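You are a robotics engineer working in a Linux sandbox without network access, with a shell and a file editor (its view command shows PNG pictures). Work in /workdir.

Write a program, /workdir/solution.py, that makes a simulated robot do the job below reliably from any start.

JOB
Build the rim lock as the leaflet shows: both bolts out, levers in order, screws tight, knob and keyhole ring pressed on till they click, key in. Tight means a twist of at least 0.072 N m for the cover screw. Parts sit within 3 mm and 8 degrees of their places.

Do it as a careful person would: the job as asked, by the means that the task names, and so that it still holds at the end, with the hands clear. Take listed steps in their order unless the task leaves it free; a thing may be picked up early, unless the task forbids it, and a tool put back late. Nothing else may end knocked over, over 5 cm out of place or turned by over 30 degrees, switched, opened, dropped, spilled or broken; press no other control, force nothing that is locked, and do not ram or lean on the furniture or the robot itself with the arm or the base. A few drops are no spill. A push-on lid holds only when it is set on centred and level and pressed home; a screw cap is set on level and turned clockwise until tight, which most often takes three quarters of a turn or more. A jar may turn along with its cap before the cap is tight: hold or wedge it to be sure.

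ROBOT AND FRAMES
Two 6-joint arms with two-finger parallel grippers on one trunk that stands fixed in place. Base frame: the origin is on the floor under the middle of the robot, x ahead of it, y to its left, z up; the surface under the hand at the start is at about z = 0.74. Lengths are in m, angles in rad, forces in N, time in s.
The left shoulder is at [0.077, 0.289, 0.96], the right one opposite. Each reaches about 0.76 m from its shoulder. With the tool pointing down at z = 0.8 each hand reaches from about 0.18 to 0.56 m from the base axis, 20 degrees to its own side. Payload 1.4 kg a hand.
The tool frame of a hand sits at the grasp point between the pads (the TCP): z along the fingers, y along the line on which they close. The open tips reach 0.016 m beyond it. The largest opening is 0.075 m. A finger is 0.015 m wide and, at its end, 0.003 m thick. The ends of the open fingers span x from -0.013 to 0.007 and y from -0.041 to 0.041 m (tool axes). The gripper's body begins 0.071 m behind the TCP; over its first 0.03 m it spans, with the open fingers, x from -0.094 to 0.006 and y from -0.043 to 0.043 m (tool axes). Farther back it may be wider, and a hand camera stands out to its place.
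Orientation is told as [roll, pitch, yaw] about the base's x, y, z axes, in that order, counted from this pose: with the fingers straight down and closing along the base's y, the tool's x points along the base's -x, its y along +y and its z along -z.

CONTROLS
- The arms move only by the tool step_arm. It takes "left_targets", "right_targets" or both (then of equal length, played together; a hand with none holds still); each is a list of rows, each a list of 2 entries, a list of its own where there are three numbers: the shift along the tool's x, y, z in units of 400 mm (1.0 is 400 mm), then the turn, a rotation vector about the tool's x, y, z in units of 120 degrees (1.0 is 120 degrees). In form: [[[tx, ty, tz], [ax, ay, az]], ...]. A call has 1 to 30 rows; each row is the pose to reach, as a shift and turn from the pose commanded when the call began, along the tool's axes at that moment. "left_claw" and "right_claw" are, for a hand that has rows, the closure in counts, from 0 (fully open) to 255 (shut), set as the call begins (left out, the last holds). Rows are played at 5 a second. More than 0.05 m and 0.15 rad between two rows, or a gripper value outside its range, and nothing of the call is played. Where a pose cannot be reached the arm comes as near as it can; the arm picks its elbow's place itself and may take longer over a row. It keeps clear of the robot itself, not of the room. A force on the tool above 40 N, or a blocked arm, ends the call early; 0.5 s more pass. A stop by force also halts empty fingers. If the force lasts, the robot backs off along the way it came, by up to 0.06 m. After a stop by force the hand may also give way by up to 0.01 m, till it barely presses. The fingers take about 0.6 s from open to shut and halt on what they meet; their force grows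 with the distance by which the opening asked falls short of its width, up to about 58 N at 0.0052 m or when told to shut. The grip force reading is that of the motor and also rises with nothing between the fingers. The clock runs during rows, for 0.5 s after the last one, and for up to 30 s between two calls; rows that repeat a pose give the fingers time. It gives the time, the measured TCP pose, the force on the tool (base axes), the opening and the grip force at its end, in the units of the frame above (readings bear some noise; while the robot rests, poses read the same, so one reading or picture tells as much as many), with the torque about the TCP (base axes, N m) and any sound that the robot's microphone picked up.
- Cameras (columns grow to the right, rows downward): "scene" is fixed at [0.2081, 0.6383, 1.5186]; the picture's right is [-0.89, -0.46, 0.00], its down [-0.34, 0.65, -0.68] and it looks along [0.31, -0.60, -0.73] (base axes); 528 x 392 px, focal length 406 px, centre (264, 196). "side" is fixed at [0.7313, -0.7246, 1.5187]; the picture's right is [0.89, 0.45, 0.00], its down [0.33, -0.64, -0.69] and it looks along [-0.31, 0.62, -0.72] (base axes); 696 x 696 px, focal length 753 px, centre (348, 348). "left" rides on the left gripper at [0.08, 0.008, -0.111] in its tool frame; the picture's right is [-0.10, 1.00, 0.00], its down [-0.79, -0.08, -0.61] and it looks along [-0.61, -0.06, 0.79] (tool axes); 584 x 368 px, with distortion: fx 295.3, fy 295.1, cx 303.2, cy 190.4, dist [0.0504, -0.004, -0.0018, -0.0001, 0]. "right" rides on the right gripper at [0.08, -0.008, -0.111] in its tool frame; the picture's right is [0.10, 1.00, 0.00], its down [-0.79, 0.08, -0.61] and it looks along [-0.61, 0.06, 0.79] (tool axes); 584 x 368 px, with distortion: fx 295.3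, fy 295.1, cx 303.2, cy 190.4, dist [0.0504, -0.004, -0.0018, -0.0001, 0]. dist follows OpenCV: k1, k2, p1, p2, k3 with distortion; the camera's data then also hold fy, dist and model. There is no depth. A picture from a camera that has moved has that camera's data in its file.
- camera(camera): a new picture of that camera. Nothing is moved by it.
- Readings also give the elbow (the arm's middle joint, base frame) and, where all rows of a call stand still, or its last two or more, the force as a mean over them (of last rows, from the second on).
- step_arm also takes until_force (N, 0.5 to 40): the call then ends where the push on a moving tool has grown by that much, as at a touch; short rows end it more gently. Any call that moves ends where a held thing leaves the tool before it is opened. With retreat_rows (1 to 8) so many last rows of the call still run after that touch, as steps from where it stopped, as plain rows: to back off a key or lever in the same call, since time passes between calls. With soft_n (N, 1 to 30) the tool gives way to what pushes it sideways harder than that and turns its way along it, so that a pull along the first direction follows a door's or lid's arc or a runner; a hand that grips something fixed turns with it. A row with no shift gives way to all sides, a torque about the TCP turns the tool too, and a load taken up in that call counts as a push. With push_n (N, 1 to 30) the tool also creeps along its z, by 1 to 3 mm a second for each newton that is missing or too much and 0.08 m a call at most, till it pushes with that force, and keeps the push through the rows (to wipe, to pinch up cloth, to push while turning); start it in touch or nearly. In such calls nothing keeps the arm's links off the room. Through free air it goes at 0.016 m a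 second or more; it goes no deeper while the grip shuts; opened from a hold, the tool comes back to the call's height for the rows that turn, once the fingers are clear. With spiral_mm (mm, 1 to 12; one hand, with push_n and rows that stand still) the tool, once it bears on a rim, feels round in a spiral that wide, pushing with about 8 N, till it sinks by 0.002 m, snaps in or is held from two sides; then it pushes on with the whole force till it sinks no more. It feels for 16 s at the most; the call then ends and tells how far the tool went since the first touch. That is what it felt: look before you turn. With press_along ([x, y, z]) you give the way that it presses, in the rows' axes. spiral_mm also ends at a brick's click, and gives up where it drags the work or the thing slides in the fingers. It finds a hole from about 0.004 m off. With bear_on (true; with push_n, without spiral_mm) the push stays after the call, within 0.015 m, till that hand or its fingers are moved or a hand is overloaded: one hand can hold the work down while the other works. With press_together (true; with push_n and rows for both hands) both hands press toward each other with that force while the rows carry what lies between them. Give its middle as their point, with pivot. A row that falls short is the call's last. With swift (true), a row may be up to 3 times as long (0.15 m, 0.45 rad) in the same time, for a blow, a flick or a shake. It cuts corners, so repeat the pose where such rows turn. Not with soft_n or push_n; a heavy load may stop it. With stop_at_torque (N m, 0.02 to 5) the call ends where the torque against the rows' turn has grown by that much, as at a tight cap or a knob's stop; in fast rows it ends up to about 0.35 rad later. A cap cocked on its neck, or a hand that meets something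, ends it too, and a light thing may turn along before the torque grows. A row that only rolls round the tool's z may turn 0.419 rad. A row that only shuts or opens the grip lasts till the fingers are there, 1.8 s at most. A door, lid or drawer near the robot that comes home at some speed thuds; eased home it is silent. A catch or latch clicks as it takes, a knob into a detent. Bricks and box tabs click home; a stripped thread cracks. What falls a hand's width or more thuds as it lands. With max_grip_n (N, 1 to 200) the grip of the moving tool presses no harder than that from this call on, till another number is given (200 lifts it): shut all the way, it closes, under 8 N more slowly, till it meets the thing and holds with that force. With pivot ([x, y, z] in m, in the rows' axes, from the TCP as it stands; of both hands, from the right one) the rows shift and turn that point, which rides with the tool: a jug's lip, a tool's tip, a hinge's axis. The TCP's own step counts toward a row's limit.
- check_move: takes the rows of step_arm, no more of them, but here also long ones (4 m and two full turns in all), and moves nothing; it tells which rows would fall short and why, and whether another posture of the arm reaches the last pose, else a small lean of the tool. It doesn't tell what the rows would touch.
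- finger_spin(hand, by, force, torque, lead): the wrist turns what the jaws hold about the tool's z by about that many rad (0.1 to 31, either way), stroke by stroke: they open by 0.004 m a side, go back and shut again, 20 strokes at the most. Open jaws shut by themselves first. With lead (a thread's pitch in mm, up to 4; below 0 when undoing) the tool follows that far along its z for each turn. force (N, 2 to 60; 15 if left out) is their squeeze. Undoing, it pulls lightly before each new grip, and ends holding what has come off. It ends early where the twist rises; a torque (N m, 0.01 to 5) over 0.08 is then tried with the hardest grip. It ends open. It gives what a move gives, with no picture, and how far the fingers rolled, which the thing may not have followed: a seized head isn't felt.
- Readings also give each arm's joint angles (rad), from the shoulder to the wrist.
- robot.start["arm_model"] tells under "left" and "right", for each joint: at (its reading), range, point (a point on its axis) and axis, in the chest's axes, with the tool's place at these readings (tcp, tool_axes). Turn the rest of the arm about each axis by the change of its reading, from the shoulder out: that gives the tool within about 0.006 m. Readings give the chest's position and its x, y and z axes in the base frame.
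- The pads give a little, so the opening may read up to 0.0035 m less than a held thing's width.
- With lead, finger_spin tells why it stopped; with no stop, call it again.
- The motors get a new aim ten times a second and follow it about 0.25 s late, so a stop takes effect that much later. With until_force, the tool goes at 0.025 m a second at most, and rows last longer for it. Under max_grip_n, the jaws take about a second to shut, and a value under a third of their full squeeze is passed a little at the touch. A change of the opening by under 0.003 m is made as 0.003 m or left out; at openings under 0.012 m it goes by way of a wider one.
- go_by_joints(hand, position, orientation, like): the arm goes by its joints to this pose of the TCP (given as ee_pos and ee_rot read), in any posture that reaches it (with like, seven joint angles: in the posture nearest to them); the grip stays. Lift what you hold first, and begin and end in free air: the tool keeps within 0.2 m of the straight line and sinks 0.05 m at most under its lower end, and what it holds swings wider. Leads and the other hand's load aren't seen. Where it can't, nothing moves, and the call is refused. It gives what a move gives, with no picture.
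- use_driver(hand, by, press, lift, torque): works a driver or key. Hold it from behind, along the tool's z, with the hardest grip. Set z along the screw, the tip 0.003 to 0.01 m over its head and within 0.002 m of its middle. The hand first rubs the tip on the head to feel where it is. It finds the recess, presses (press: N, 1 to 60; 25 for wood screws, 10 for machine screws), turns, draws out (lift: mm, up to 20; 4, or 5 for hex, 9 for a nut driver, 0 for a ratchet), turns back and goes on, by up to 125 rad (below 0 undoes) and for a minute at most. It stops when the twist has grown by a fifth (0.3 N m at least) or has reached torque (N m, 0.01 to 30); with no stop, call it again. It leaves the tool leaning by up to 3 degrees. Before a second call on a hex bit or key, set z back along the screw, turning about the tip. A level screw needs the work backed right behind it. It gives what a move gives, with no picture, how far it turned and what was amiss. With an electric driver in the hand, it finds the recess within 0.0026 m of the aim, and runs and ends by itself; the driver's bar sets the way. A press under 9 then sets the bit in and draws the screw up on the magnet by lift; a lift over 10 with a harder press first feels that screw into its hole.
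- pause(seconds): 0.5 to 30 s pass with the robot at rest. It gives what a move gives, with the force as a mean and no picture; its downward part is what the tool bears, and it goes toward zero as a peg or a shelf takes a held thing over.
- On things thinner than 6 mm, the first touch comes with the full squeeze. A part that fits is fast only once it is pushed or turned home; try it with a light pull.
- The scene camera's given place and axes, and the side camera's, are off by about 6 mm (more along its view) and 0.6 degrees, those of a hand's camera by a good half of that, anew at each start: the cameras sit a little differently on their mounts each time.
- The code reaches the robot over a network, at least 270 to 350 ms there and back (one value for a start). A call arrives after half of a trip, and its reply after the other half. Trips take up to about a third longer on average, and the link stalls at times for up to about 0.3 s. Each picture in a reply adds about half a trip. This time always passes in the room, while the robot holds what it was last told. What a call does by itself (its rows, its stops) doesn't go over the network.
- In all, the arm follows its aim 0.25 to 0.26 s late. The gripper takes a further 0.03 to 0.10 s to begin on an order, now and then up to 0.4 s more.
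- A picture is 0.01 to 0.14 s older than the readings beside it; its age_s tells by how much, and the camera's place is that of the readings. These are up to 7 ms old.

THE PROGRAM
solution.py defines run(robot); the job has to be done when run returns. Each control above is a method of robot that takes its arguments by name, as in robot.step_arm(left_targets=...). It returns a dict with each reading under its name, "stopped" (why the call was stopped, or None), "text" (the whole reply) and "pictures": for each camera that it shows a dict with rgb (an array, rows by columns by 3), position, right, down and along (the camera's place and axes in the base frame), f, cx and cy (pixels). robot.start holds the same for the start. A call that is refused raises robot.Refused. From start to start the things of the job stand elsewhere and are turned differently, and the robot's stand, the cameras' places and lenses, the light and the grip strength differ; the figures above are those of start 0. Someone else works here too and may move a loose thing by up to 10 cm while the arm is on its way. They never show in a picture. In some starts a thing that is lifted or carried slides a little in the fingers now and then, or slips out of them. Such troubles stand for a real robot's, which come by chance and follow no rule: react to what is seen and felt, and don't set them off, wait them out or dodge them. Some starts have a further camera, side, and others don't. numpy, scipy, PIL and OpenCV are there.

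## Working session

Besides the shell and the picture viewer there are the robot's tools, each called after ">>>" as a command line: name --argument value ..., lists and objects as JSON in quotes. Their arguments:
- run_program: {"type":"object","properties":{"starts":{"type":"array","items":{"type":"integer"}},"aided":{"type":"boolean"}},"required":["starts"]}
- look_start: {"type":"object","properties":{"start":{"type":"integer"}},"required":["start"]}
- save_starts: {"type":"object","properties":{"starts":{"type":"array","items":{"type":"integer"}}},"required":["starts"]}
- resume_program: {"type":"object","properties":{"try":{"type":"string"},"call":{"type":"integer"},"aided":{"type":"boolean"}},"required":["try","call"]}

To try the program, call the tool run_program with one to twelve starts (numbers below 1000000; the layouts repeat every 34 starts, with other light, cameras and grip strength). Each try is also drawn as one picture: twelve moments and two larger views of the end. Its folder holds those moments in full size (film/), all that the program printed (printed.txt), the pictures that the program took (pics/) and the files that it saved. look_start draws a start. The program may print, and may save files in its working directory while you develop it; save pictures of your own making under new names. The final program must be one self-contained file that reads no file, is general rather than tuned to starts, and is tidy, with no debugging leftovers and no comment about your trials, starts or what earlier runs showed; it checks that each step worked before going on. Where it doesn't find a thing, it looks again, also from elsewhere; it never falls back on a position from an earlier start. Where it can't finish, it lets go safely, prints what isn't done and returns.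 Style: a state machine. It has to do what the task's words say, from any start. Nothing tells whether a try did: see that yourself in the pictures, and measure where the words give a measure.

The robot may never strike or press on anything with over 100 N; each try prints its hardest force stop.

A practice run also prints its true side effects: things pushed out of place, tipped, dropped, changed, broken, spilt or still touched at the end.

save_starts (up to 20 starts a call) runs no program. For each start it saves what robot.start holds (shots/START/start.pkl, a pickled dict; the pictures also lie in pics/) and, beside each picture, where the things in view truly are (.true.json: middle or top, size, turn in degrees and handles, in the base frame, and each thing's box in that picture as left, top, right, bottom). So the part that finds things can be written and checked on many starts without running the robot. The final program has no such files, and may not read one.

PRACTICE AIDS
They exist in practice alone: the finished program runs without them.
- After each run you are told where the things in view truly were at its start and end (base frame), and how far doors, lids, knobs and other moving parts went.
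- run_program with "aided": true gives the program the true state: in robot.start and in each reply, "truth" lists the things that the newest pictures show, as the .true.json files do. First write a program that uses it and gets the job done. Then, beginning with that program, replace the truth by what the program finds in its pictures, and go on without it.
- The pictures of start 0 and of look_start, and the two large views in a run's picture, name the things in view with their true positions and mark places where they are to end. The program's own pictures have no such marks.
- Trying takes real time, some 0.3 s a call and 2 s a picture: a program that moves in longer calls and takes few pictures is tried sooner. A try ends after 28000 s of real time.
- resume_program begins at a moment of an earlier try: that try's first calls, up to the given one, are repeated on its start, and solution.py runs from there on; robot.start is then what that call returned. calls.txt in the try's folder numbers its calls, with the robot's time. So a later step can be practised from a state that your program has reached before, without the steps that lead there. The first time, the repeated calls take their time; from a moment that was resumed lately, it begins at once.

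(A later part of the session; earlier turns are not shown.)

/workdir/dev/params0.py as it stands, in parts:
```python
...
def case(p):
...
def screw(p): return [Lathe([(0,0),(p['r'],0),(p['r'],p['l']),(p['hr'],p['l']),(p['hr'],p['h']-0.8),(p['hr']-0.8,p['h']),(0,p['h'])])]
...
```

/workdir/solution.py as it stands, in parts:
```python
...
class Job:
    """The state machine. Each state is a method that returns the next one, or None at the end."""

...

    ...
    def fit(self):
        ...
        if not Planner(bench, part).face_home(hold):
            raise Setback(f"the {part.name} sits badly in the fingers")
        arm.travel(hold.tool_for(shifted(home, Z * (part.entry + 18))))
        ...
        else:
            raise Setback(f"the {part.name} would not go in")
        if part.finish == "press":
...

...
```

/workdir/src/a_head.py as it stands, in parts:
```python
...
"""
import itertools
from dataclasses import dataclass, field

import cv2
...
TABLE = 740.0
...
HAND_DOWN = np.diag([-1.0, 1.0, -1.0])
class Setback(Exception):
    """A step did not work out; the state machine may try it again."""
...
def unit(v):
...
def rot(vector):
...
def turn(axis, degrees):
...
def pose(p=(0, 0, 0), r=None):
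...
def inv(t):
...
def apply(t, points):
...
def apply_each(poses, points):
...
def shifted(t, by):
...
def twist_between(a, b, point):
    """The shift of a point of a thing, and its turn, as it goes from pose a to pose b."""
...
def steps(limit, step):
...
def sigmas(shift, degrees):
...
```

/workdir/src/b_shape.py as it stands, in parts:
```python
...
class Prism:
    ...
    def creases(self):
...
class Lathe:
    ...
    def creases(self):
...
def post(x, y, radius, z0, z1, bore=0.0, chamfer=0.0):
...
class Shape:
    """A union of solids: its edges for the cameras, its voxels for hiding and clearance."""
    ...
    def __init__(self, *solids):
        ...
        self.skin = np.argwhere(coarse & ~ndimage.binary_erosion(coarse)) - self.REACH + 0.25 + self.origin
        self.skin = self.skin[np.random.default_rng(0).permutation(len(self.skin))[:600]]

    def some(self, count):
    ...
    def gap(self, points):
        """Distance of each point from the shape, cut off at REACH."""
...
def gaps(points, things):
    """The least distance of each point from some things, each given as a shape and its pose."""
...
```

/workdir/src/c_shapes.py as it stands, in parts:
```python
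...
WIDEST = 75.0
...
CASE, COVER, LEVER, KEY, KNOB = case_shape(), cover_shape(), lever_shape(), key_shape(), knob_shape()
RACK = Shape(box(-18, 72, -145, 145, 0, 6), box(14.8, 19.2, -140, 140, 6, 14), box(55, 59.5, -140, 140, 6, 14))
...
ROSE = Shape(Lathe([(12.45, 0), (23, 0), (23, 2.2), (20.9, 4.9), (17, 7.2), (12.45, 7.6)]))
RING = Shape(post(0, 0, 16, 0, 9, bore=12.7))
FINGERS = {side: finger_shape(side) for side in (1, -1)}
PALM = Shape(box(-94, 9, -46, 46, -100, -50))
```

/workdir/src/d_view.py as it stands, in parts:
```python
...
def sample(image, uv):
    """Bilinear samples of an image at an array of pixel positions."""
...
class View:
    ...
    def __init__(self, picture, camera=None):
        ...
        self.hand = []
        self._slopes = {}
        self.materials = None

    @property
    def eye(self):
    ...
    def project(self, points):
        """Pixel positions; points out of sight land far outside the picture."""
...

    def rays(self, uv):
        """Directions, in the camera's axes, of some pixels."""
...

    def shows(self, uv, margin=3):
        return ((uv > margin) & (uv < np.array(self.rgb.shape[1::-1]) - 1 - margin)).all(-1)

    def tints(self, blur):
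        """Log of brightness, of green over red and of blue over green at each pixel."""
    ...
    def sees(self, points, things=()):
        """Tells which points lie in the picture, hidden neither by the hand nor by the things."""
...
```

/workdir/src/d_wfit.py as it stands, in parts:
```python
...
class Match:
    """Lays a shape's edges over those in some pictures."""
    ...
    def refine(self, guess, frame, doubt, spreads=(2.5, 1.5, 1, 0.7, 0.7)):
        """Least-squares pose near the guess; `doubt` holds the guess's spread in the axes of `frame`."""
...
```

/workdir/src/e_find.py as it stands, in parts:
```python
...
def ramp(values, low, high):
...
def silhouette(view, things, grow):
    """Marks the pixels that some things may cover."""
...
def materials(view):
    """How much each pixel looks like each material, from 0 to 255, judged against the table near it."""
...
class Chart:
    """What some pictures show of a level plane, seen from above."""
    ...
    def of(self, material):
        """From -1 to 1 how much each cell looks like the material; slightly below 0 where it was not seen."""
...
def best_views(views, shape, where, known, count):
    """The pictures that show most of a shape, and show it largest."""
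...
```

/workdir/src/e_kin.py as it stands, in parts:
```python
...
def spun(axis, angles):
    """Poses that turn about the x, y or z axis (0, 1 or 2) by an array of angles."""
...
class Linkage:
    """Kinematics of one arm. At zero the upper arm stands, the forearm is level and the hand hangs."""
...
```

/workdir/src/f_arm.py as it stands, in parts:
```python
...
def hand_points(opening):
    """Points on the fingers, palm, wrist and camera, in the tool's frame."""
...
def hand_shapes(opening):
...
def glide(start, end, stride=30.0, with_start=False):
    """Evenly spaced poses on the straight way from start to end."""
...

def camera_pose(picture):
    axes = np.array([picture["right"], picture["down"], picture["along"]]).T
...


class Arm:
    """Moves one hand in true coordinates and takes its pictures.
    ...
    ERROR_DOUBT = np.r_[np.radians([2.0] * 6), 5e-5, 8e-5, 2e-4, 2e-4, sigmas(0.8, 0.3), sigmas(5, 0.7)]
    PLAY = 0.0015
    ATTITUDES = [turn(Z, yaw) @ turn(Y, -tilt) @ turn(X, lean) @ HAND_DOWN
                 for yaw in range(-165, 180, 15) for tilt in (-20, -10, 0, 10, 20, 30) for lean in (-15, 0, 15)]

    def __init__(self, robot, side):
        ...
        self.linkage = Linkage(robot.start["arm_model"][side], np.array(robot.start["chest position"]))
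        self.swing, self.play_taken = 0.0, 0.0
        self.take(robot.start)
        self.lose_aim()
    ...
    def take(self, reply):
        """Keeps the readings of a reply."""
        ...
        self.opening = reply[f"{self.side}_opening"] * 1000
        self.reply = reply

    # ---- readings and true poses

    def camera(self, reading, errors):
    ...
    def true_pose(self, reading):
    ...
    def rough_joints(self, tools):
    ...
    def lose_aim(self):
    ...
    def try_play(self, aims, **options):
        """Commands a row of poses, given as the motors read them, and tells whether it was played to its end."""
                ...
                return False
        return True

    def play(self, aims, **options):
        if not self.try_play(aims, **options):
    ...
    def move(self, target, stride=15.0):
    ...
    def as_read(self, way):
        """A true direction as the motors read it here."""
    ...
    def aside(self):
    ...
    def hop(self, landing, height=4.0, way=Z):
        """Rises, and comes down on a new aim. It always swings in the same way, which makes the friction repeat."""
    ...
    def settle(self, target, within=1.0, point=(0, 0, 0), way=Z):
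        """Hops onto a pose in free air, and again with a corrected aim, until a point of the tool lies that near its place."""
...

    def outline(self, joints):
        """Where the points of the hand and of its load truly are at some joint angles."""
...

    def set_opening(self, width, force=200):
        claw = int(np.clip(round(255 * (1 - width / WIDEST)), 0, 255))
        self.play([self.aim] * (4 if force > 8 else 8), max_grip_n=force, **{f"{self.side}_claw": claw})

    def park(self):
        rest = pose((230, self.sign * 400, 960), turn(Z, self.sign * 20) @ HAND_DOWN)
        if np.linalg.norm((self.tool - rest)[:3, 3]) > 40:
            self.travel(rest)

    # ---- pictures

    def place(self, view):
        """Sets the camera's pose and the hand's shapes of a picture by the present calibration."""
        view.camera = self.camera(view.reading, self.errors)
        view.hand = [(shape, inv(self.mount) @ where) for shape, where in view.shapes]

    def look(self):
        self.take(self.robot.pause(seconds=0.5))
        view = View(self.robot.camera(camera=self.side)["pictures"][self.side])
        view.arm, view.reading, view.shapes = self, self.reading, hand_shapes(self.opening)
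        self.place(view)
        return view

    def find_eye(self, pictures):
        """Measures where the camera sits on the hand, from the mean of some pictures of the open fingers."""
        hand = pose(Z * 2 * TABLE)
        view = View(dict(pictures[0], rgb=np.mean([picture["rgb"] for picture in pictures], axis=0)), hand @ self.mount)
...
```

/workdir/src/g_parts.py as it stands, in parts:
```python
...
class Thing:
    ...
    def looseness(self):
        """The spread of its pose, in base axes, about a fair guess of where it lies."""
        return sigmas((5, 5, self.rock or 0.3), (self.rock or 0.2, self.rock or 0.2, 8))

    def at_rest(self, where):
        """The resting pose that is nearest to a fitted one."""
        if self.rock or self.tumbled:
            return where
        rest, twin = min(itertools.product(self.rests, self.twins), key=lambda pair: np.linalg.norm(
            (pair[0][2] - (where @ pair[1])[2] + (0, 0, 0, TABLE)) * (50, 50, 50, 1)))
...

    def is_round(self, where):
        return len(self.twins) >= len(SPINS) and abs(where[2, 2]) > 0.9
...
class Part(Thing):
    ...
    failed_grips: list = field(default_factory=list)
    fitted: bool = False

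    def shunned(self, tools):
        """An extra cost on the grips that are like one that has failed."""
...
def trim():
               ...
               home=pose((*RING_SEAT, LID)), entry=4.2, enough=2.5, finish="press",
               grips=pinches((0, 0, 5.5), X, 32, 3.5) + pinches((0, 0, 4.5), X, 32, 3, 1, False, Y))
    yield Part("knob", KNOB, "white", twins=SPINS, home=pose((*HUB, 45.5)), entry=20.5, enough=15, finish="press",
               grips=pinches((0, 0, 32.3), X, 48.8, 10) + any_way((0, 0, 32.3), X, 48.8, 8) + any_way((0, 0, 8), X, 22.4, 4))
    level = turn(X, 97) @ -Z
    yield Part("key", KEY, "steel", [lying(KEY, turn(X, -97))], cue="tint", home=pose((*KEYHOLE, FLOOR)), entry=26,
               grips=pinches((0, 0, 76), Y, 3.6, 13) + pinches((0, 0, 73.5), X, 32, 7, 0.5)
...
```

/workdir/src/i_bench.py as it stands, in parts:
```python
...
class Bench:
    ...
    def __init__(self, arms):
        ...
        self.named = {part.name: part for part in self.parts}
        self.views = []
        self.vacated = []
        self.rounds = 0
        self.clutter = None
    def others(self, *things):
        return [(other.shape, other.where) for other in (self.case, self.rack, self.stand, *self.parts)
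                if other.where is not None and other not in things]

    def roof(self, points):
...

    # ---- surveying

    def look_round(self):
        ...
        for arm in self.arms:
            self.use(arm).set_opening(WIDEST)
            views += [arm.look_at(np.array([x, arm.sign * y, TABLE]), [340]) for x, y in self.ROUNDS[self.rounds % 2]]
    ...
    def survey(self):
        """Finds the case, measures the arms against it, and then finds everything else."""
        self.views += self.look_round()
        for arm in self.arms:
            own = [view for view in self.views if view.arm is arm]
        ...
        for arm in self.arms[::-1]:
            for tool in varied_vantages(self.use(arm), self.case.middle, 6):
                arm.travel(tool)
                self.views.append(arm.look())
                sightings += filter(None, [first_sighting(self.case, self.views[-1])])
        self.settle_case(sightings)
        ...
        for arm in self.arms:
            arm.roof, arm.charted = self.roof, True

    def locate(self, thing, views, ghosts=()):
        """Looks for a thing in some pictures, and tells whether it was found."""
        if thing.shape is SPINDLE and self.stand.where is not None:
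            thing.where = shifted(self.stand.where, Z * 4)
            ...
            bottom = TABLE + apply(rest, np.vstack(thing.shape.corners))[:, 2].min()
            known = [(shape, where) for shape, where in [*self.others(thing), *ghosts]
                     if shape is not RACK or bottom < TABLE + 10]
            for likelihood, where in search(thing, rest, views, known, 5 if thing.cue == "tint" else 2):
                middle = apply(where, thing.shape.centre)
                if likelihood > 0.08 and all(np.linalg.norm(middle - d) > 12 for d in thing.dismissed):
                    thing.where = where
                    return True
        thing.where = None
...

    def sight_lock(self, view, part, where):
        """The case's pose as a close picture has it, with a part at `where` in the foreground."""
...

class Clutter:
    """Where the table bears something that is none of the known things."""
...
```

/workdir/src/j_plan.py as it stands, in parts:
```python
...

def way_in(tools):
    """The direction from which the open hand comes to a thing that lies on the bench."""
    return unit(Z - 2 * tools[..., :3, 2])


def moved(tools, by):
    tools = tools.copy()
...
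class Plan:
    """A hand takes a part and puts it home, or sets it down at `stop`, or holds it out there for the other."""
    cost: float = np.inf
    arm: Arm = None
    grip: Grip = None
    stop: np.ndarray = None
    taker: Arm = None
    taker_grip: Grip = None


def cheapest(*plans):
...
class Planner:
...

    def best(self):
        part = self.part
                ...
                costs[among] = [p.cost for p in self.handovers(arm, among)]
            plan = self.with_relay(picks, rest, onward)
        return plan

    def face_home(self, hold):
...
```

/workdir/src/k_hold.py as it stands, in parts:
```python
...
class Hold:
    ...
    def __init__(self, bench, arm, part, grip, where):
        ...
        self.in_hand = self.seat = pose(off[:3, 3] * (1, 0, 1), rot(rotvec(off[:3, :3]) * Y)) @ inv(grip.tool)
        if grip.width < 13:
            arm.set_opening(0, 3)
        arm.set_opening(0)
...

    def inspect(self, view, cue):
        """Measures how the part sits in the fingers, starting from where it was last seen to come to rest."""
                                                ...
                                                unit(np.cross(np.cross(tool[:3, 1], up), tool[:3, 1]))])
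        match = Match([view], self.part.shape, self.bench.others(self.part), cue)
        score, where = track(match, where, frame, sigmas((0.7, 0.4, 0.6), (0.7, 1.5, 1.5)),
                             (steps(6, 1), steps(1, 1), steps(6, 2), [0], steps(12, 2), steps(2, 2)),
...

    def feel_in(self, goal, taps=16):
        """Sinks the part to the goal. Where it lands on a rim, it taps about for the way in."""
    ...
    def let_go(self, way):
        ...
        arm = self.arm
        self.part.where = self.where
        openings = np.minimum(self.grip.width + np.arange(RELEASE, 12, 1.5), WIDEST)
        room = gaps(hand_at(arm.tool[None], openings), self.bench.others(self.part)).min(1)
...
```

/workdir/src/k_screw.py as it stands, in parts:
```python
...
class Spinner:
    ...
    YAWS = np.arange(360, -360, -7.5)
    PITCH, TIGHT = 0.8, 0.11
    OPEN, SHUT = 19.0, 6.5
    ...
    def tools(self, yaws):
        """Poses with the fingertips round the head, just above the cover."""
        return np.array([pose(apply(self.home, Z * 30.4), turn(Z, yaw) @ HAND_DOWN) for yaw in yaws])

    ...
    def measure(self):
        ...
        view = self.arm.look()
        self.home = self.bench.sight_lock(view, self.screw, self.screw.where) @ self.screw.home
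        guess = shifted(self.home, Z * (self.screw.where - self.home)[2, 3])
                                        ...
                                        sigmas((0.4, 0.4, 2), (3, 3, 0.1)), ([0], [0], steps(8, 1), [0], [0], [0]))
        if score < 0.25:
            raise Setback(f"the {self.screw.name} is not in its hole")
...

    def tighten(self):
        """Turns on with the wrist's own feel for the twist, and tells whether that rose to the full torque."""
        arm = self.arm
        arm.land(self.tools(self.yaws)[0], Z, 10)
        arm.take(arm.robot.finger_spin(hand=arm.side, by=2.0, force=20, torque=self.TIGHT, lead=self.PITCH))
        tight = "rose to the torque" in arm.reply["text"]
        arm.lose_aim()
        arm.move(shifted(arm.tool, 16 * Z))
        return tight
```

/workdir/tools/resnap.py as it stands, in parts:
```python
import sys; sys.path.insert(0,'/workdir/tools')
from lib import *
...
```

```bash
cd /workdir && cp -r src bak/src_1220 && cat > /tmp/e1.py <<'EOF'
import sys; sys.path.insert(0,'/workdir/tools')
from sub import *
# ---- shapes
sub('b_shape.py','''        self.skin = self.skin[np.random.default_rng(0).permutation(len(self.skin))[:600]]
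''','''        self.area = len(self.skin)
        self.skin = self.skin[np.random.default_rng(0).permutation(self.area)[:600]]
''')
sub('c_shapes.py','''RING = Shape(post(0, 0, 16, 0, 9, bore=12.7))
''','''RING = Shape(post(0, 0, 16, 0, 9, bore=12.7))
RING.creases[:, 6:] = np.tile(np.sign(RING.creases[:, 2:3] - 4.5) * Z, 2)    # its walls mirror the dark cover
''')
# ---- view
sub('d_view.py','''        self._slopes = {}
        self.materials = None
''','''        self._slopes = {}
        self.materials = None
        self.scene = {}
''')
cut('d_view.py','    def rays(self, uv):','    def shows(','''    def ground(self, height):
        """The point of a level plane that each pixel shows."""
        uv = np.dstack(np.meshgrid(*map(np.arange, self.rgb.shape[1::-1])))
        xy = cv2.undistortPoints(((uv - self.middle) / self.focal).reshape(-1, 1, 2), np.eye(3), self.distortion)
        rays = np.dstack([xy.reshape(uv.shape), np.ones(uv.shape[:2])]) @ self.camera[:3, :3].T
        return self.eye + rays * (height - self.eye[2]) / np.minimum(rays[..., 2:], -0.05)

    def keep(self, things):
        """Makes it a picture to compare later ones with, by noting where the things now are."""
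        self.scene = {thing: thing.where for thing in things}
        self._slopes.clear()
        return self

''')
# ---- arm
sub('f_arm.py','''    PLAY = 0.0015
''','''    PLAY = 0.0015
    STIFFNESS = np.array([80, 80, 80, 10, 10, 10]) * 1000.0
''')
sub('f_arm.py','''        self.swing, self.play_taken = 0.0, 0.0
''','''        self.swing, self.play_taken, self.clicked = 0.0, 0.0, False
''')
sub('f_arm.py','''        self.reply = reply

''','''        self.clicked |= bool(re.search("heard:.*(snap|click)", reply["text"]))
        self.reply = reply

''')
sub('a_head.py','import itertools\n','import itertools\nimport re\n')
sub('f_arm.py','''    def outline(self, joints):''','''    def compliance(self):
        """By how much each joint's aim has to lead for every newton that the fingertips press straight down."""
        tips, down = apply(self.reading, 10 * Z), -self.as_read(Z)
        frames = self.linkage.frames(self.linkage.joints(self.reading))
        return np.array([np.cross(f[:3, k], tips - f[:3, 3]) @ down for f, k in zip(frames, Linkage.AXES)]) / self.STIFFNESS

    def press(self):
        """Presses straight down, harder and harder, till something clicks or the robot will press no more."""
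        start, compliance = self.aim, self.compliance()
        for force in (6, 10, 14, 18, 22, 26, 30, 33, 40):
            aim = self.linkage.tool(self.linkage.joints(start) + compliance * force)
            if not self.try_play(glide(self.aim, aim, 6.0) + [aim] * 2):
                return
            if self.clicked:
                break
        self.play(glide(self.aim, start, 10.0))

    def drag(self, by):
        """Bears lightly on what the fingertips touch, and draws it along."""
        start, self.droop = self.tool, 3.0 * self.compliance()
        self.move(start)
        self.move(shifted(start, by), 5.0)
        self.unload()
        self.move(shifted(self.tool, 20 * Z))

    def outline(self, joints):''')
cut('f_arm.py','    def set_opening(self','    def park(self)','''    def set_opening(self, width, force=200):
        claw = int(np.clip(round(255 * (1 - width / WIDEST)), 0, 255))
        for play in (self.try_play, self.play):
            if play([self.aim] * (4 if force > 8 else 8), max_grip_n=force, **{f"{self.side}_claw": claw}):
                break

    def open_wide(self):
        if self.opening < WIDEST - 1:
            self.set_opening(WIDEST)

    def withdraw(self):
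        """Lets go of whatever the fingers may have caught, and takes them back and up as far as that can be done."""
        self.unload()
        self.try_play(glide(self.aim, self.reading))
        self.set_opening(self.opening + 4)
        self.try_play(glide(self.aim, shifted(self.reading, 30 * way_in(self.reading)), 8.0))

    @property
    def rest(self):
        return pose((230, self.sign * 400, 960), turn(Z, self.sign * 20) @ HAND_DOWN)

    @property
    def parked(self):
        return np.linalg.norm((self.tool - self.rest)[:3, 3]) < 40

''')
cut('f_arm.py','    def park(self)','    # ---- pictures','''    def park(self):
        if not self.parked:
            self.travel(self.rest)

''')
sub('f_arm.py','''def camera_pose(picture):''','''def way_in(tools):
    """The direction from which the open hand comes to a thing that lies on the bench."""
    return unit(Z - 2 * tools[..., :3, 2])


def camera_pose(picture):''')
cut('j_plan.py','def way_in(tools):','def moved(','')
open('/workdir/src/f_arm.py','a').write('''
    def stereo(self, spot, distances):
        """Two poses that see a spot from well apart, and how poor the pair is."""
        tools, flaws = self.vantages(spot, distances)
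        if not len(tools):
            return np.inf, []
        sights = unit(apply_each(tools, self.mount[None, :3, 3])[:, 0] - spot)
        some = np.argsort(flaws + 0.05 * self.effort(tools))[:400]
        apart = np.degrees(np.arccos(np.clip(sights[some] @ sights[some].T, -1, 1)))
        joints = np.degrees(self.rough_joints(tools[some]))
        costs = (flaws[some, None] + flaws[some] + 1.5 * np.maximum(32 - apart, 0)
                 + 0.05 * np.abs(joints[:, None] - joints).max(-1))
        return costs.min(), tools[some[list(np.unravel_index(costs.argmin(), costs.shape))]]
''')
# ---- parts
sub('g_parts.py','''        return sigmas((5, 5, self.rock or 0.3), (self.rock or 0.2, self.rock or 0.2, 8))
''','''        return sigmas((5, 5, self.rock or 0.3), (self.rock or 0.2, self.rock or 0.2, 8))

    @property
    def least_score(self):
        """The share of its edges that has to show for it to count as seen."""
        return 0.15 if self.colour == "steel" else 0.28
''')
sub('g_parts.py','''    fitted: bool = False

''','''    fast: bool = False
    fitted: bool = False

    def is_in(self, home):
        """Tells whether it has gone into its place, whether or not it has been made fast."""
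        shift = twist_between(home, self.where, self.shape.centre)
        return np.hypot(*shift[:2]) < 2.4 and -2.5 < shift[2] < self.enough + 0.8 and self.apart(home, self.where)[1] < 6.5

''')
sub('g_parts.py','grips=pinches((0, 0, 5.5), X, 32, 3.5) +','grips=pinches((0, 0, 6.3), X, 32, 3.2) +')
sub('g_parts.py','''any_way((0, 0, 32.3), X, 48.8, 8) + any_way((0, 0, 8), X, 22.4, 4))''','''any_way((0, 0, 32.3), X, 48.8, 8) + any_way((0, 0, 8), X, 22.4, 4)
               + [grip for slope, width in ((30, 45.2), (45, 41.3), (60, 36.9)) for grip in pinches(
                   (0, 0, 32.3), turn(Y, slope) @ X, width, 8, slope / 12, False, turn(Y, slope) @ -Z, steps(75, 7.5))])''')
# ---- bench
sub('i_bench.py','''        self.views = []
        self.vacated = []
''','''        self.things = [self.case, self.rack, self.stand, *self.parts]
        self.views, self.bench_views, self.lock_views = [], [], []
''')
sub('i_bench.py','''        return [(other.shape, other.where) for other in (self.case, self.rack, self.stand, *self.parts)
                if other.where is not None and other not in things]
''','''        return [(other.shape, other.where) for other in self.things if other.where is not None and other not in things]

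    def over_lock(self, point, margin):
        return (np.abs(apply(inv(self.case.where), point)[:2]) < np.add((75, 56), margin)).all()

    def match(self, views, part, where):
        """A match for a part near a pose, by the cue that shows its edges best there."""
        cue = "shade" if self.over_lock(apply(where, part.shape.centre), 5) else part.cue
        return Match(views, part.shape, self.others(part), cue)
''')
sub('i_bench.py','''    # ---- surveying
''','''    def look_twice(self, spot, distances):
        """Two pictures of a spot from well apart."""
        (flaw, tools), arm = min(((arm.stereo(spot, distances), arm) for arm in self.arms), key=lambda pair: pair[0][0])
        if not np.isfinite(flaw):
            raise Setback("no camera can be brought to a place")
        return [self.look_from(arm, tool) for tool in tools]

    def look_from(self, arm, tool):
        self.use(arm).open_wide()
        arm.travel(tool)
        return arm.look()

    # ---- surveying
''')
sub('i_bench.py','self.use(arm).set_opening(WIDEST)','self.use(arm).open_wide()')
sub('i_bench.py','''        self.views += self.look_round()
''','''        self.bench_views = self.look_round()
        self.views += self.bench_views
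''')
sub('i_bench.py','''            for tool in varied_vantages(self.use(arm), self.case.middle, 6):
                arm.travel(tool)
                self.views.append(arm.look())
''','''            for tool in varied_vantages(arm, self.case.middle, 6):
                self.views.append(self.look_from(arm, tool))
''')
sub('i_bench.py','''            arm.roof, arm.charted = self.roof, True
''','''            arm.roof, arm.charted = self.roof, True
        self.lock_views = [self.register(view) for view in self.look_twice(self.case.middle, (230, 260))]
        for view in self.views + self.lock_views:
            view.keep(self.things)
''')
sub('i_bench.py','def locate(self, thing, views, ghosts=()):','def locate(self, thing, views):')
sub('i_bench.py','''            known = [(shape, where) for shape, where in [*self.others(thing), *ghosts]
                     if shape is not RACK or bottom < TABLE + 10]
''','''            known = self.others(thing) if bottom < TABLE + 10 else self.others(thing, self.rack)
''')
sub('i_bench.py','''                    thing.where = where
                    return True''','''                    thing.where, thing.tumbled = where, False
                    return True''')
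cut('i_bench.py','    def sight_lock(self','class Clutter','''    def sight_lock(self, view, *in_front):
        """The case's pose as a close picture has it."""
        cover = self.named["cover"]
        anchor, place = (cover, cover.home) if cover.fitted else (self.case, pose())
        match = Match([view], anchor.shape, [*self.others(anchor), *in_front])
        _, found = track(match, anchor.where, pose(anchor.middle), sigmas((1.5, 1.5, 0.6), (0.3, 0.3, 0.7)),
                         (steps(6, 1), steps(6, 1), [0], [0], [0], steps(2, 1)))
        return found @ inv(place)

    def register(self, view):
        """Corrects a picture's camera so that it shows the case where that is known to be."""
        view.camera = self.case.where @ inv(self.sight_lock(view)) @ view.camera
        return view


''')
# ---- planner
sub('j_plan.py','''    """A hand takes a part and puts it home, or sets it down at `stop`, or holds it out there for the other."""''',
'''    """A hand takes a part and puts it home, or sets it down at `stop`, or holds it out there for the other.

    With `drag` it only lays a fingertip on the part and draws it that far.
    """''')
sub('j_plan.py','''    taker_grip: Grip = None
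''','''    taker_grip: Grip = None
    drag: np.ndarray = None
''')
sub('j_plan.py','''    def best(self):''','''    def drags(self):
        """The shifts along the bench that have room, and what taking the part costs after each."""
        part = self.part
        points = apply(part.where, part.shape.some(80))
        among = np.flatnonzero((part.where @ self.tools)[:, 2, 2] < -0.5)
        among = among[::len(among) // 700 + 1]
        for by in (turn(Z, yaw) @ X * length for yaw in range(0, 360, 30) for length in (25, 55, 90)):
            swept = points + np.linspace(by / 6, by, 8)[:, None] + Z
            if gaps(swept, self.others).min() > 0 and self.bench.clutter.gap(swept[-1]).min() > 0 and swept[..., 0].min() > 215:
                cost = min(self.pick_costs(arm, shifted(part.where, by), among).min(initial=np.inf) for arm in self.bench.arms)
                yield by, min(cost, 20 + (part.middle + by)[0] / 50) + np.linalg.norm(by) / 40

    def with_drag(self):
        """The best plan that draws the part, under a fingertip, to where it can be taken."""
        part, plans = self.part, []
        skin = apply(part.where, part.shape.skin)
        crest = skin[skin[:, 2] > skin[:, 2].max() - 1.5]
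        turns = Rotation.random(5000, random_state=len(part.failed_grips)).as_matrix()
        drags = sorted(self.drags(), key=lambda drag: drag[1])[:5]
        for arm, opening in itertools.product(self.bench.arms, (0.0, WIDEST)):
            spot = crest[np.argmin(np.linalg.norm(crest - arm.linkage.base, axis=1)
                                   + 2 * np.linalg.norm(crest - part.middle, axis=1))]
            tips = hand_points(opening)[:20] @ np.swapaxes(turns, 1, 2)
            lowest = np.exp(tips[..., 2:].min(1, keepdims=True) - tips[..., 2:])
            tools = np.array([pose(spot - tip, r) for tip, r in zip((tips * lowest).sum(1) / lowest.sum(1), turns)])
            tools = tools[(turns[:, 2, 2] < -0.3) & (turns[:, 2, 0] < 0.6)]
            widths = np.full(len(tools), opening)
            costs = self.costs(arm, tools, widths, 0, 20 * Z) + opening / 50 + part.shunned(inv(part.where) @ tools)
            among = np.argsort(costs)[:60]
            for by, onward in drags:
                total = costs[among] + sum(self.costs(arm, moved(tools[among], share * by), widths[among], 0, 20 * Z)
                                           for share in (0.5, 1)) / 4
                tool = inv(part.where) @ tools[among[total.argmin()]]
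                plans.append(Plan(total.min() + onward, arm, Grip(tool, opening, 0, 0, False), drag=by))
        return cheapest(*plans)

    def for_pressing(self):
        """The hand and grip that take the part most nearly upright in its home."""
        home = self.bench.case.where @ self.part.home
        slants = np.degrees(np.arccos(np.clip(-(home @ self.tools)[:, 2, 2], -1, 1)))
        return self.without_stop({arm: self.pick_costs(arm, home) + slants for arm in self.bench.arms})

    def best(self):''')
sub('j_plan.py','''            plan = self.with_relay(picks, rest, onward)
        return plan
''','''            plan = self.with_relay(picks, rest, onward)
        return plan if np.isfinite(plan.cost) else self.with_drag()
''')
# ---- hold
sub('k_hold.py','''        if grip.width < 13:
''','''        arm.clicked = part.fast = False
        if grip.width < 13:
''')
sub('k_hold.py','def inspect(self, view, cue):','def inspect(self, view):')
sub('k_hold.py','''        match = Match([view], self.part.shape, self.bench.others(self.part), cue)
        score, where = track(match, where, frame, sigmas((0.7, 0.4, 0.6), (0.7, 1.5, 1.5)),''','''        score, where = track(self.bench.match([view], self.part, where), where, frame, sigmas((0.7, 0.4, 0.6), (0.7, 1.5, 1.5)),''')
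sub('k_hold.py','def feel_in(self, goal, taps=16):','def feel_in(self, goal, taps=20):')
sub('k_hold.py','''        self.part.where = self.where
        openings''','''        self.part.where, self.part.fast = self.where, arm.clicked
        arm.play([arm.reading] * 2)
        openings''')
sub('k_screw.py','self.bench.sight_lock(view, self.screw, self.screw.where)','self.bench.sight_lock(view)')
sub('k_screw.py','PITCH, TIGHT = 0.8, 0.11','PITCH, TIGHT = 0.7, 0.1')
sub('k_screw.py','apply(self.home, Z * 30.4)','apply(self.home, Z * 31)')
sub('k_screw.py','if score < 0.25:','if score < 0.22:')
cut('k_screw.py','    def tighten(self):',None,'''    def tighten(self):
        """Turns on with the wrist's own feel for the twist, and tells whether that rose to the full torque at once."""
        arm = self.arm
        arm.land(self.tools(self.yaws)[0], Z, 10)
        arm.take(arm.robot.finger_spin(hand=arm.side, by=2.0, force=20, torque=self.TIGHT, lead=self.PITCH))
        rolled = re.search(r"fingers rolled: (-?[\\d.]+)", arm.reply["text"])
        tight = "rose to the torque" in arm.reply["text"] and bool(rolled) and abs(float(rolled[1])) < 0.8
        arm.lose_aim()
        arm.move(shifted(arm.tool, 16 * Z))
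        return tight
''')
EOF
python3 /tmp/e1.py && cat > src/k_hunt.py <<'EOF'


# ---------------------------------------------------------------- looking for a part that has gone astray

def novelty(view, before):
    """From 0 to 1, how much each pixel differs from an earlier picture from the same place, shadows aside."""
    now = view.tints(0.9)
    then = sample(before.tints(0.9), before.project(view.ground(TABLE + 20)))
    then += np.median((now - then)[::4, ::4], axis=(0, 1))
    low, high = (spread(then, np.ones((3, 3), np.uint8)) for spread in (cv2.erode, cv2.dilate))
    change = np.maximum(np.maximum(now - high, (low - now) * np.float32([0.25, 1, 1])), 0)
    return ramp(np.linalg.norm(change / (0.2, 0.06, 0.06), axis=2), 0.4, 1.1)


def jostled(poses, centre, spread, rng):
    """The poses, each shifted and turned at random about a point of the thing."""
    twists = rng.normal(size=(len(poses), 6)) * spread * (rng.random((len(poses), 6)) < 0.6)
    result = poses.copy()
    result[:, :3, :3] = rot(twists[:, 3:]) @ poses[:, :3, :3]
    result[:, :3, 3] += twists[:, :3] + (poses - result)[:, :3, :3] @ centre
    return result


class Hunt:
    """Looks for a part that may lie anywhere and anyhow, by its colour and by what has changed on the bench."""
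    POINTS = 300

    def __init__(self, bench, part, leniency=1.0):
        self.bench, self.part, self.leniency = bench, part, leniency
        self.views, self.revisited, self.tried = [], {}, []

    # ---- pictures

    def add(self, view, before=None):
        """Works out, from -1 to 1, how much each pixel of a picture speaks for the part."""
        bench, part = self.bench, self.part
        view.materials = materials(view)
        table, free, own = (view.materials[name] / np.float32(255) for name in ("table", "free", part.colour))
        alike = [thing for thing in bench.things if thing.colour == part.colour or thing is bench.case
                 or part.colour == "warm" and thing.shape is LEVER or part.colour in ("steel", "white")]
        known = silhouette(view, bench.others(part), 2) | (bench.clutter.gap(view.ground(TABLE + 3)) < 3)
        distinct = ~silhouette(view, bench.others(part, *set(bench.things) - set(alike)), 2)
        pro, con = np.where(known, own * distinct, 1 - table), table
        if before:
            shifted_things = [(thing.shape, where) for thing, then in before.scene.items() for where in (then, thing.where)
                              if where is not None and (thing is part or thing.where is not then)]
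            fresh, changed = ~silhouette(view, shifted_things, 3), novelty(view, before)
            pro = np.where(fresh, changed * (1 - table), pro)
            con = np.maximum(con, fresh * (1 - 0.7 * own))
        view.signs = (free * (pro - (1 - pro) * con)).astype(np.float32)
        view.materials["sought"] = (127.5 + 127.5 * view.signs).astype(np.uint8)
        self.views.append(view)
        return view

    def revisit(self, before):
        if before not in self.revisited:
            view = self.bench.look_from(before.arm, before.arm.true_pose(before.reading))
            self.revisited[before] = self.add(self.bench.register(view) if before in self.bench.lock_views else view, before)
        return self.revisited[before]

    # ---- poses

    def agreement(self, views, where):
        """From -1 to 1, how much the pixels that a pose covers speak for the part."""
        points, others = apply(where, self.part.shape.some(self.POINTS)), self.bench.others(self.part)
        signs = np.concatenate([sample(view.signs, view.project(points))[view.sees(points + Z, others)] for view in views])
        return signs.sum() / (len(signs) + 10)

    def likelihood(self, views, poses):
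        """How well each pose covers the signs of the part, and rests on something without sinking into it."""
        shape = self.part.shape
        points = apply_each(poses, shape.some(self.POINTS))
        cell, covered = 1.3 * np.sqrt(shape.area / self.POINTS), 0.0
        for view in views:
            uv = view.project(points)
            size = cell * view.focal[0] / np.linalg.norm(points[0, 0] - view.eye)
            cells = (uv // size).astype(int) % 32 @ (32, 1) + 1024 * np.arange(len(poses))[:, None]
            covered += (sample(view.signs, uv) / np.bincount(cells.ravel())[cells]).sum(1)
        room = np.minimum(gaps(points[:, :100], self.bench.others(self.part)), points[:, :100, 2] - TABLE + 1)
        return covered * cell ** 2 / (shape.area / 4 * len(views)) - 2 * (room < 0).mean(1) - 0.03 * room.min(1).clip(2)

    def rough_poses(self, views, spot):
        """A few unlike poses near a spot that suit the signs, by random search."""
        part, shape, rng = self.part, self.part.shape, np.random.default_rng(0)
        square = np.tile(Rotation.create_group("O").as_matrix(), (100, 1, 1))
        turns = np.concatenate([Rotation.random(1200, random_state=0).as_matrix(),
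                                spun(2, rng.uniform(0, 2 * np.pi, len(square)))[:, :3, :3] @ square])
        poses = np.array([lying(shape, r, TABLE) for r in turns])
        poses[:, :2, 3] += spot[:2] + rng.normal(size=(len(poses), 2)) * (4 + shape.radius / 5)
        poses[:, 2, 3] += rng.uniform(-0.3, 1, len(poses)).clip(0) * min(self.bench.roof(spot[None])[0] - TABLE, 45)
        scores = np.concatenate([self.likelihood(views, some) for some in np.array_split(poses, 4)])
        for count, scale in zip(np.geomspace(120, 24, 22).astype(int), np.geomspace(1, 0.1, 22)):
            best = np.argsort(-scores)[:count]
            tries = jostled(np.repeat(poses[best], 9, 0), shape.centre, scale * sigmas(6 + shape.radius / 6, 25), rng)
            tries[::9] = poses[best]
            results = self.likelihood(views, tries).reshape(count, 9)
            poses, scores = tries[results.argmax(1) + 9 * np.arange(count)], results.max(1)
        unlike = []
        for where in poses[np.argsort(-scores)]:
            if all(np.dot(part.apart(where, other), (3, 1)) > 14 for other in unlike):
                unlike.append(where)
        middle = pose(shape.centre)
        flips = [unlike[0] @ middle @ pose(r=turn(axis, 180)) @ inv(middle) for axis in (X, Y, Z)]
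        return unlike[:6] + flips

    def fit(self, views, guess):
        match, frame = self.bench.match(views, self.part, guess), pose(apply(guess, self.part.shape.centre), guess[:3, :3])
        swing = steps(1, 1) * min(8.0, 200 / self.part.shape.radius)
        found = match.search(guess, frame, *[steps(3, 1.5)] * 3, swing, swing, swing)
        found = match.refine(match.refine(found, frame, sigmas(2, 4)), frame, sigmas(2, 4), (1, 0.7, 0.7))
        return match.score(found), found

    def convincing(self, score, agreement):
        return score > self.leniency * self.part.least_score and agreement > self.leniency * 0.3 - 0.2

    def examine(self, spot):
        """Takes a close look at a spot, and tells whether the part is there."""
        bench, part = self.bench, self.part
        self.tried.append(spot)
        close = bench.look_twice(spot, (200, 230, 270, 340))
        close = [self.add(bench.register(view) if bench.over_lock(spot, 70) else view) for view in close]
        if bench.over_lock(spot, 40):
            close += map(self.revisit, bench.lock_views)
        views = list(dict.fromkeys(close + best_views(list(self.revisited.values()), part.shape, pose(spot), [], 2)))
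        guesses = self.rough_poses(views, spot) + [bench.case.where @ part.home] * bench.over_lock(spot, 0)
        fits = [self.fit(close, guess) for guess in guesses]
        merits = [score for score, _ in fits] + 0.2 * self.likelihood(views, np.array([where for _, where in fits]))
        score, where = fits[merits.argmax()]
        if not self.convincing(score, self.agreement(views, where)):
            return False
        part.tumbled = False
        shift, angle = part.apart(where, part.at_rest(where))
        part.where, part.tumbled = where, shift > 2 or angle > 4 + 80 / part.shape.radius
        part.where = part.at_rest(where)
        return True

    # ---- searches

    def suspects(self, last):
        """The spots at which the pictures show signs of the part, the likeliest first."""
        shape, chart = self.part.shape, Chart(list(self.revisited.values()), TABLE + 12)
        size = (3 + shape.radius / 2.5) / Chart.CELL
        shares = cv2.GaussianBlur(chart.of("sought").clip(0), (0, 0), size) * 2 * np.pi * (size * Chart.CELL) ** 2 / (shape.area / 6)
        peaks = (shares == ndimage.maximum_filter(shares, int(3 * size))) & (shares > 0.15)
        ranks = np.abs(np.log(shares[peaks])) + np.linalg.norm((chart.cells[peaks] - last)[:, :2], axis=1) / 150
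        return [spot for spot in chart.cells[peaks][np.argsort(ranks)]
                if all(np.linalg.norm(spot - other) > 15 for other in self.tried)]

    def search(self, befores, last):
        for before in befores:
            self.revisit(before)
        return any(self.examine(spot) for spot in self.suspects(last)[:3])

    def find(self, last):
        """Looks near where the part was last, then all over the bench, and then once more from other places."""
        bench, self.part.where = self.bench, None
        near = sorted(bench.bench_views, key=lambda view: np.linalg.norm((view.eye + 340 * view.camera[:3, 2] - last)[:2]))
        first = bench.lock_views + near[:1] if bench.over_lock(last, 90) else near[:2]
        if self.search(first, last) or self.search(bench.lock_views + bench.bench_views, last):
            return True
        self.part.dismissed.clear()
        return bench.locate(self.part, bench.look_round())

    def at_home(self):
        """Looks at the lock from two sides, and tells whether the part is in its place."""
        bench, part = self.bench, self.part
        views, home = [self.revisit(before) for before in bench.lock_views], bench.case.where @ part.home
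        score, part.where = track(bench.match(views, part, home), home, pose(apply(home, part.shape.centre)),
                                  sigmas((1, 1, 1), (1.5, 1.5, 2)), (steps(6, 1), steps(6, 1), steps(3, 3), [0], [0], steps(9, 3)))
        return self.convincing(score, self.agreement(views, part.where)) and part.is_in(home)
EOF
cat > src/l_job.py <<'EOF'


# ---------------------------------------------------------------- the job

class Job:
    """The state machine. Each state is a method that returns the next one, or None at the end."""
    PATIENCE = 12

    def __init__(self, robot):
        self.robot = robot
        self.bench = Bench([Arm(robot, side) for side in ("right", "left")])
        self.part = self.plan = self.hold = None
        self.last_seen = np.array([400.0, 0.0, TABLE])
        self.setbacks = 0

    def step(self, state):
        """Runs one state. A setback leads to recovery, and too many with one part to giving up."""
        try:
            return state()
        except (Setback, self.robot.Refused) as setback:
            print(f"{state.__name__}: {setback}")
            self.setbacks += 1
            return self.recover if self.setbacks <= self.PATIENCE else self.give_up

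    @property
    def home(self):
        return self.bench.case.where @ self.part.home

    @property
    def leniency(self):
        """With each setback, a little less has to show of a part for it to count as seen."""
        return max(0.9 ** self.setbacks, 0.6)

    # ---- getting hold of a part

    def survey(self):
        for arm in self.bench.arms:
            arm.park()
        self.bench.survey()
        return self.next_part

    def next_part(self):
        self.part = next((part for part in self.bench.parts if not part.fitted), None)
        self.setbacks = 0
        return self.examine if self.part else self.finish

    def examine(self):
        """Takes a close look at a steel part, since a scratch or a glint may pass for one from afar."""
        part = self.part
        if part.where is not None:
            self.last_seen = part.middle
        while part.where is not None and part.cue == "tint" and not self.sighted(self.bench.look_at(part.middle)):
            part.dismissed.append(part.middle)
            self.bench.locate(part, self.bench.views)
        return self.find if part.where is None else self.choose

    def sighted(self, view):
        """Corrects the pose of the lying part by a close picture, and tells whether that shows it."""
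        part = self.part
        doubt = sigmas((1.5, 1.5, 1), (2, 2, 3)) if part.tumbled else sigmas((1.5, 1.5, 0.5), (0.3, 0.3, 3))
        yaws = [0] if part.is_round(part.where) else steps(9, 3)
        score, where = track(self.bench.match([view], part, part.where), part.at_rest(part.where), pose(part.middle),
                             doubt, (steps(7, 1), steps(7, 1), [0], [0], [0], yaws))
        if score > self.leniency * part.least_score:
            part.where = where
        return part.where is where

    def confirm(self, view):
        if not self.sighted(view):
            raise Setback(f"the {self.part.name} is not where it was")

    def choose(self):
        self.plan = Planner(self.bench, self.part).best()
        if not np.isfinite(self.plan.cost):
            raise Setback(f"no hand can get at the {self.part.name}")
        return self.pick if self.plan.drag is None else self.drag

    def drag(self):
        arm, part, grip = self.bench.use(self.plan.arm), self.part, self.plan.grip
        arm.set_opening(grip.width)
        arm.travel(shifted(part.where @ grip.tool, 20 * Z))
        self.confirm(arm.look())
        arm.move(shifted(part.where @ grip.tool, 3 * Z), 4.0)
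        arm.drag(self.plan.drag)
        part.where = shifted(part.where, self.plan.drag)
        self.setbacks += 1
        return self.find if self.setbacks <= self.PATIENCE else self.give_up

    def pick(self):
        arm, part, grip = self.bench.use(self.plan.arm), self.part, self.plan.grip
        way = way_in(part.where @ grip.tool)
        arm.set_opening(grip.width + grip.slack + 6)
        arm.travel(shifted(part.where @ grip.tool, 45 * way))
        self.confirm(arm.look())
        arm.set_opening(grip.width + grip.slack)
        arm.settle(shifted(part.where @ grip.tool, 18 * way), 2.5, 16 * Z, way)
        self.confirm(arm.look())
        arm.land(part.where @ grip.tool, way, 12, hand_at(part.where @ grip.tool, grip.width)[:, 2].min() < TABLE + 1)
        self.take_hold(arm, grip, part.where)
        self.hold.inspect(arm.look())
        arm.move(shifted(arm.tool, 45 * Z), 8.0)
        arm.weigh()
        self.see_held()
        return self.fit if self.plan.stop is None else self.hand_over if self.plan.taker else self.set_down

    def take_hold(self, arm, grip, where):
        hold = Hold(self.bench, arm, self.part, grip, where)
        if not hold.firm:
            raise Setback(f"the fingers missed the {self.part.name}")
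        self.hold = hold

    def see_held(self):
        """Looks at the part in the fingers, and returns the picture."""
        view = self.hold.arm.look()
        if not self.hold.firm or self.hold.inspect(view) < 0.8 * self.leniency * self.part.least_score:
            raise Setback(f"the {self.part.name} is not in the fingers as it should be")
        return view

    def let_go(self, way):
        hold, self.hold = self.hold, None
        hold.let_go(way)

    def set_down(self):
        hold, stop, part = self.hold, self.plan.stop, self.part
        self.bench.use(hold.arm).travel(hold.tool_for(shifted(stop, 35 * Z)))
        hold.inspect(hold.arm.look())
        hold.bring(shifted(stop, 6 * Z), 2.0)
        hold.sink(stop, hold.arm.strain(apply(hold.in_hand, part.tip))[2])
        self.let_go(40 * way_in(hold.arm.tool))
        part.lay(part.where, 5)
        return self.choose if self.sighted(hold.arm.look()) else self.find

    def hand_over(self):
        giving, taker, grip, part = self.hold, self.plan.taker, self.plan.taker_grip, self.part
        giver = giving.arm
        giver.travel(giving.tool_for(self.plan.stop))
        self.see_held()
        taker.set_opening(grip.width + grip.slack)
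        where = giving.where
        taker.travel(where @ grip.tool @ pose(-45 * Z))
        fingers = [(shape, giver.tool @ place) for shape, place in hand_shapes(giver.opening)]
        for back in (18, 0):
            match = Match([taker.look()], part.shape, fingers, part.cue)
            frame = pose(apply(where, part.shape.centre), taker.tool[:3, :3])
            _, where = track(match, where, frame, sigmas(1.2, 1), (steps(5, 1), steps(5, 1), [0], [0], [0], steps(3, 3)))
            taker.settle(where @ grip.tool @ pose(-back * Z), 1.0)
        self.take_hold(taker, grip, where)
        giving.let_go(-45 * giver.tool[:3, 2])
        giver.park()
        self.see_held()
        return self.fit

    # ---- putting it in

    def sight_home(self):
        view = self.see_held()
        return self.bench.sight_lock(view, (self.part.shape, self.hold.where)) @ self.part.home

    def fit(self):
        hold, part, arm = self.hold, self.part, self.hold.arm
        if not Planner(self.bench, part).face_home(hold):
            raise Setback(f"the {part.name} sits badly in the fingers")
        arm.travel(hold.tool_for(shifted(self.home, Z * (part.entry + 18))))
        for _ in range(3):
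            hold.bring(shifted(self.sight_home(), Z * (part.entry + 5)), 2.5)
            home = self.sight_home()
            arm.hop(shifted(arm.aim, Z * (part.entry + 3) - hold.offset(home)))
            if hold.feel_in(shifted(home, Z * part.drop)):
                self.let_go(Z * (part.entry + 22))
                part.where = shifted(self.home, Z * (4 if part.finish == "screw" else 0))
                return self.fasten
            arm.move(hold.tool_for(shifted(home, Z * (part.entry + 12))), 8.0)
        raise Setback(f"the {part.name} would not go in")

    def fasten(self):
        if self.part.fast or not self.part.finish:
            return self.check
        return self.screw_down if self.part.finish == "screw" else self.press_home

    def press_home(self):
        part = self.part
        plan = Planner(self.bench, part).for_pressing()
        if not np.isfinite(plan.cost):
            raise Setback(f"no hand can press the {part.name} on")
        arm, grip = self.bench.use(plan.arm), plan.grip
        arm.set_opening(grip.width + grip.slack)
        arm.travel(shifted(self.home @ grip.tool, 25 * Z))
        home = shifted(self.bench.sight_lock(arm.look()) @ part.home, Z)
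        arm.land(home @ grip.tool, Z, 12)
        self.take_hold(arm, grip, home)
        arm.press()
        if not arm.clicked:
            raise Setback(f"the {part.name} did not click")
        self.let_go(Z * (part.entry + 22))
        return self.check

    def screw_down(self):
        spinner = Spinner(self.bench, self.part)
        for _ in range(7):
            spinner.run_down(max(spinner.measure(), 1.0))
            if spinner.measure() < 2 and spinner.tighten():
                self.part.fast = True
                return self.check
        raise Setback(f"the {self.part.name} would not tighten")

    def check(self):
        hunt = Hunt(self.bench, self.part, self.leniency)
        if not hunt.at_home():
            raise Setback(f"the {self.part.name} is not seen in its place")
        self.part.where = self.home
        self.bench.lock_views = [view.keep(self.bench.things) for view in hunt.views]
        return self.accept

    def accept(self):
        self.part.where, self.part.fitted = self.home, True
        return self.next_part

    # ---- setbacks

    def recover(self):
        """Gets the empty hands clear. A part that is still held is set down, and any other is looked for."""
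        if self.plan:
            self.part.failed_grips += [grip.tool for grip in (self.plan.grip, self.plan.taker_grip) if grip]
            self.plan = None
        if self.hold:
            self.hold.arm.take(self.robot.pause(seconds=1))
            if not self.hold.firm:
                self.part.where, self.hold = self.hold.where, None
        for arm in self.bench.arms:
            if not arm.parked and not (self.hold and self.hold.arm is arm):
                arm.withdraw()
        return self.put_back if self.hold else self.find if self.part else self.survey

    def put_back(self):
        self.plan = Plan(stop=Planner(self.bench, self.part).way_down(self.hold))
        return self.set_down

    def find(self):
        part = self.part
        if part.where is not None:
            self.last_seen = part.middle
        if not Hunt(self.bench, part, self.leniency).find(self.last_seen):
            raise Setback(f"the {part.name} was not found")
        if not part.is_in(self.home):
            return self.choose
        return self.fasten if part.finish and not part.fast else self.accept

    def give_up(self):
        """Sets down what is held, gets the hands clear and says what is left to do."""
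        for deed in (self.put_back, self.set_down, self.recover, self.finish):
            if self.hold or deed in (self.recover, self.finish):
                self.step(deed)
        print("Not done:", ", ".join(part.name for part in self.bench.parts if not part.fitted) or "parking the hands")

    def finish(self):
        for arm in self.bench.arms:
            arm.park()


def run(robot):
    job = Job(robot)
    state = job.survey
    while state:
        state = job.step(state)
EOF
cat > /tmp/e2.py <<'EOF'
import sys; sys.path.insert(0,'/workdir/tools')
from sub import *
sub('g_parts.py','''    def is_round(self, where):''','''    def lay(self, where, within):
        """Takes it to lie at a pose, or in the nearest resting pose if that is within so many mm."""
        self.tumbled = False
        shift, angle = self.apart(where, self.at_rest(where))
        self.tumbled = shift > within or angle > within * (2 + 40 / self.shape.radius)
        self.where = self.at_rest(where)

    def is_round(self, where):''')
cut('k_hunt.py','''        part.tumbled = False
        shift''','''        return True

    # ---- searches''','''        part.lay(where, 2)
''')
EOF
python3 /tmp/e2.py; grep -n "rays(" src/*.py tools/*.py | head
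```

```text
(no output)
```

```bash
cd /workdir && df -h . | tail -1; du -sh runs; ls runs/032_start19 runs/032_start19/pics | head -50; du -sh runs/032_start19/*; grep -n camera runs/032_start19/calls.txt | tail -32 | head -5;  grep -c camera runs/032_start19/calls.txt; grep -m3 "track" runs/032_start19/log.txt
```

```text
/dev/vda        252G  2.4G   79G   3% /
698M	runs
runs/032_start19:
calls.txt
events.pkl
film
film.png
log.txt
pics
printed.txt
snap
solution.py

runs/032_start19/pics:
1006_right.json
1006_right.png
1009_right.json
1009_right.png
1020_right.json
1020_right.png
1025_right.json
1025_right.png
1029_right.json
1029_right.png
1035_right.json
1035_right.png
1038_right.json
1038_right.png
1041_right.json
1041_right.png
1044_right.json
1044_right.png
1066_right.json
1066_right.png
1070_right.json
1070_right.png
1100_right.json
1100_right.png
1108_left.json
1108_left.png
1114_left.json
1114_left.png
1119_left.json
1119_left.png
1122_left.json
1122_left.png
1126_left.json
1126_left.png
1129_left.json
1129_left.png
1148_left.json
1148_left.png
24K	runs/032_start19/calls.txt
11M	runs/032_start19/events.pkl
2.9M	runs/032_start19/film
1.1M	runs/032_start19/film.png
32K	runs/032_start19/log.txt
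11M	runs/032_start19/pics
4.0K	runs/032_start19/printed.txt
6.9M	runs/032_start19/snap
204K	runs/032_start19/solution.py
912:912 1867.5 s camera
934:934 1911.1 s camera
937:937 1915.3 s camera
947:947 1929.9 s camera
952:952 1943.0 s camera
170
 892 1836.0    track v[0] ROSE score 0.68 moved [1.4 -0.2 -0.2][0.1 -0.1 -0.0]
 896 1842.1    track v[1] ROSE score 0.70 moved [0.4 -1.0 -0.1][0.2 -0.1 0.0]
 903 1852.7    track v[2] ROSE score 0.65 moved [-0.0 0.2 0.1][0.2 -0.2 0.0]
```

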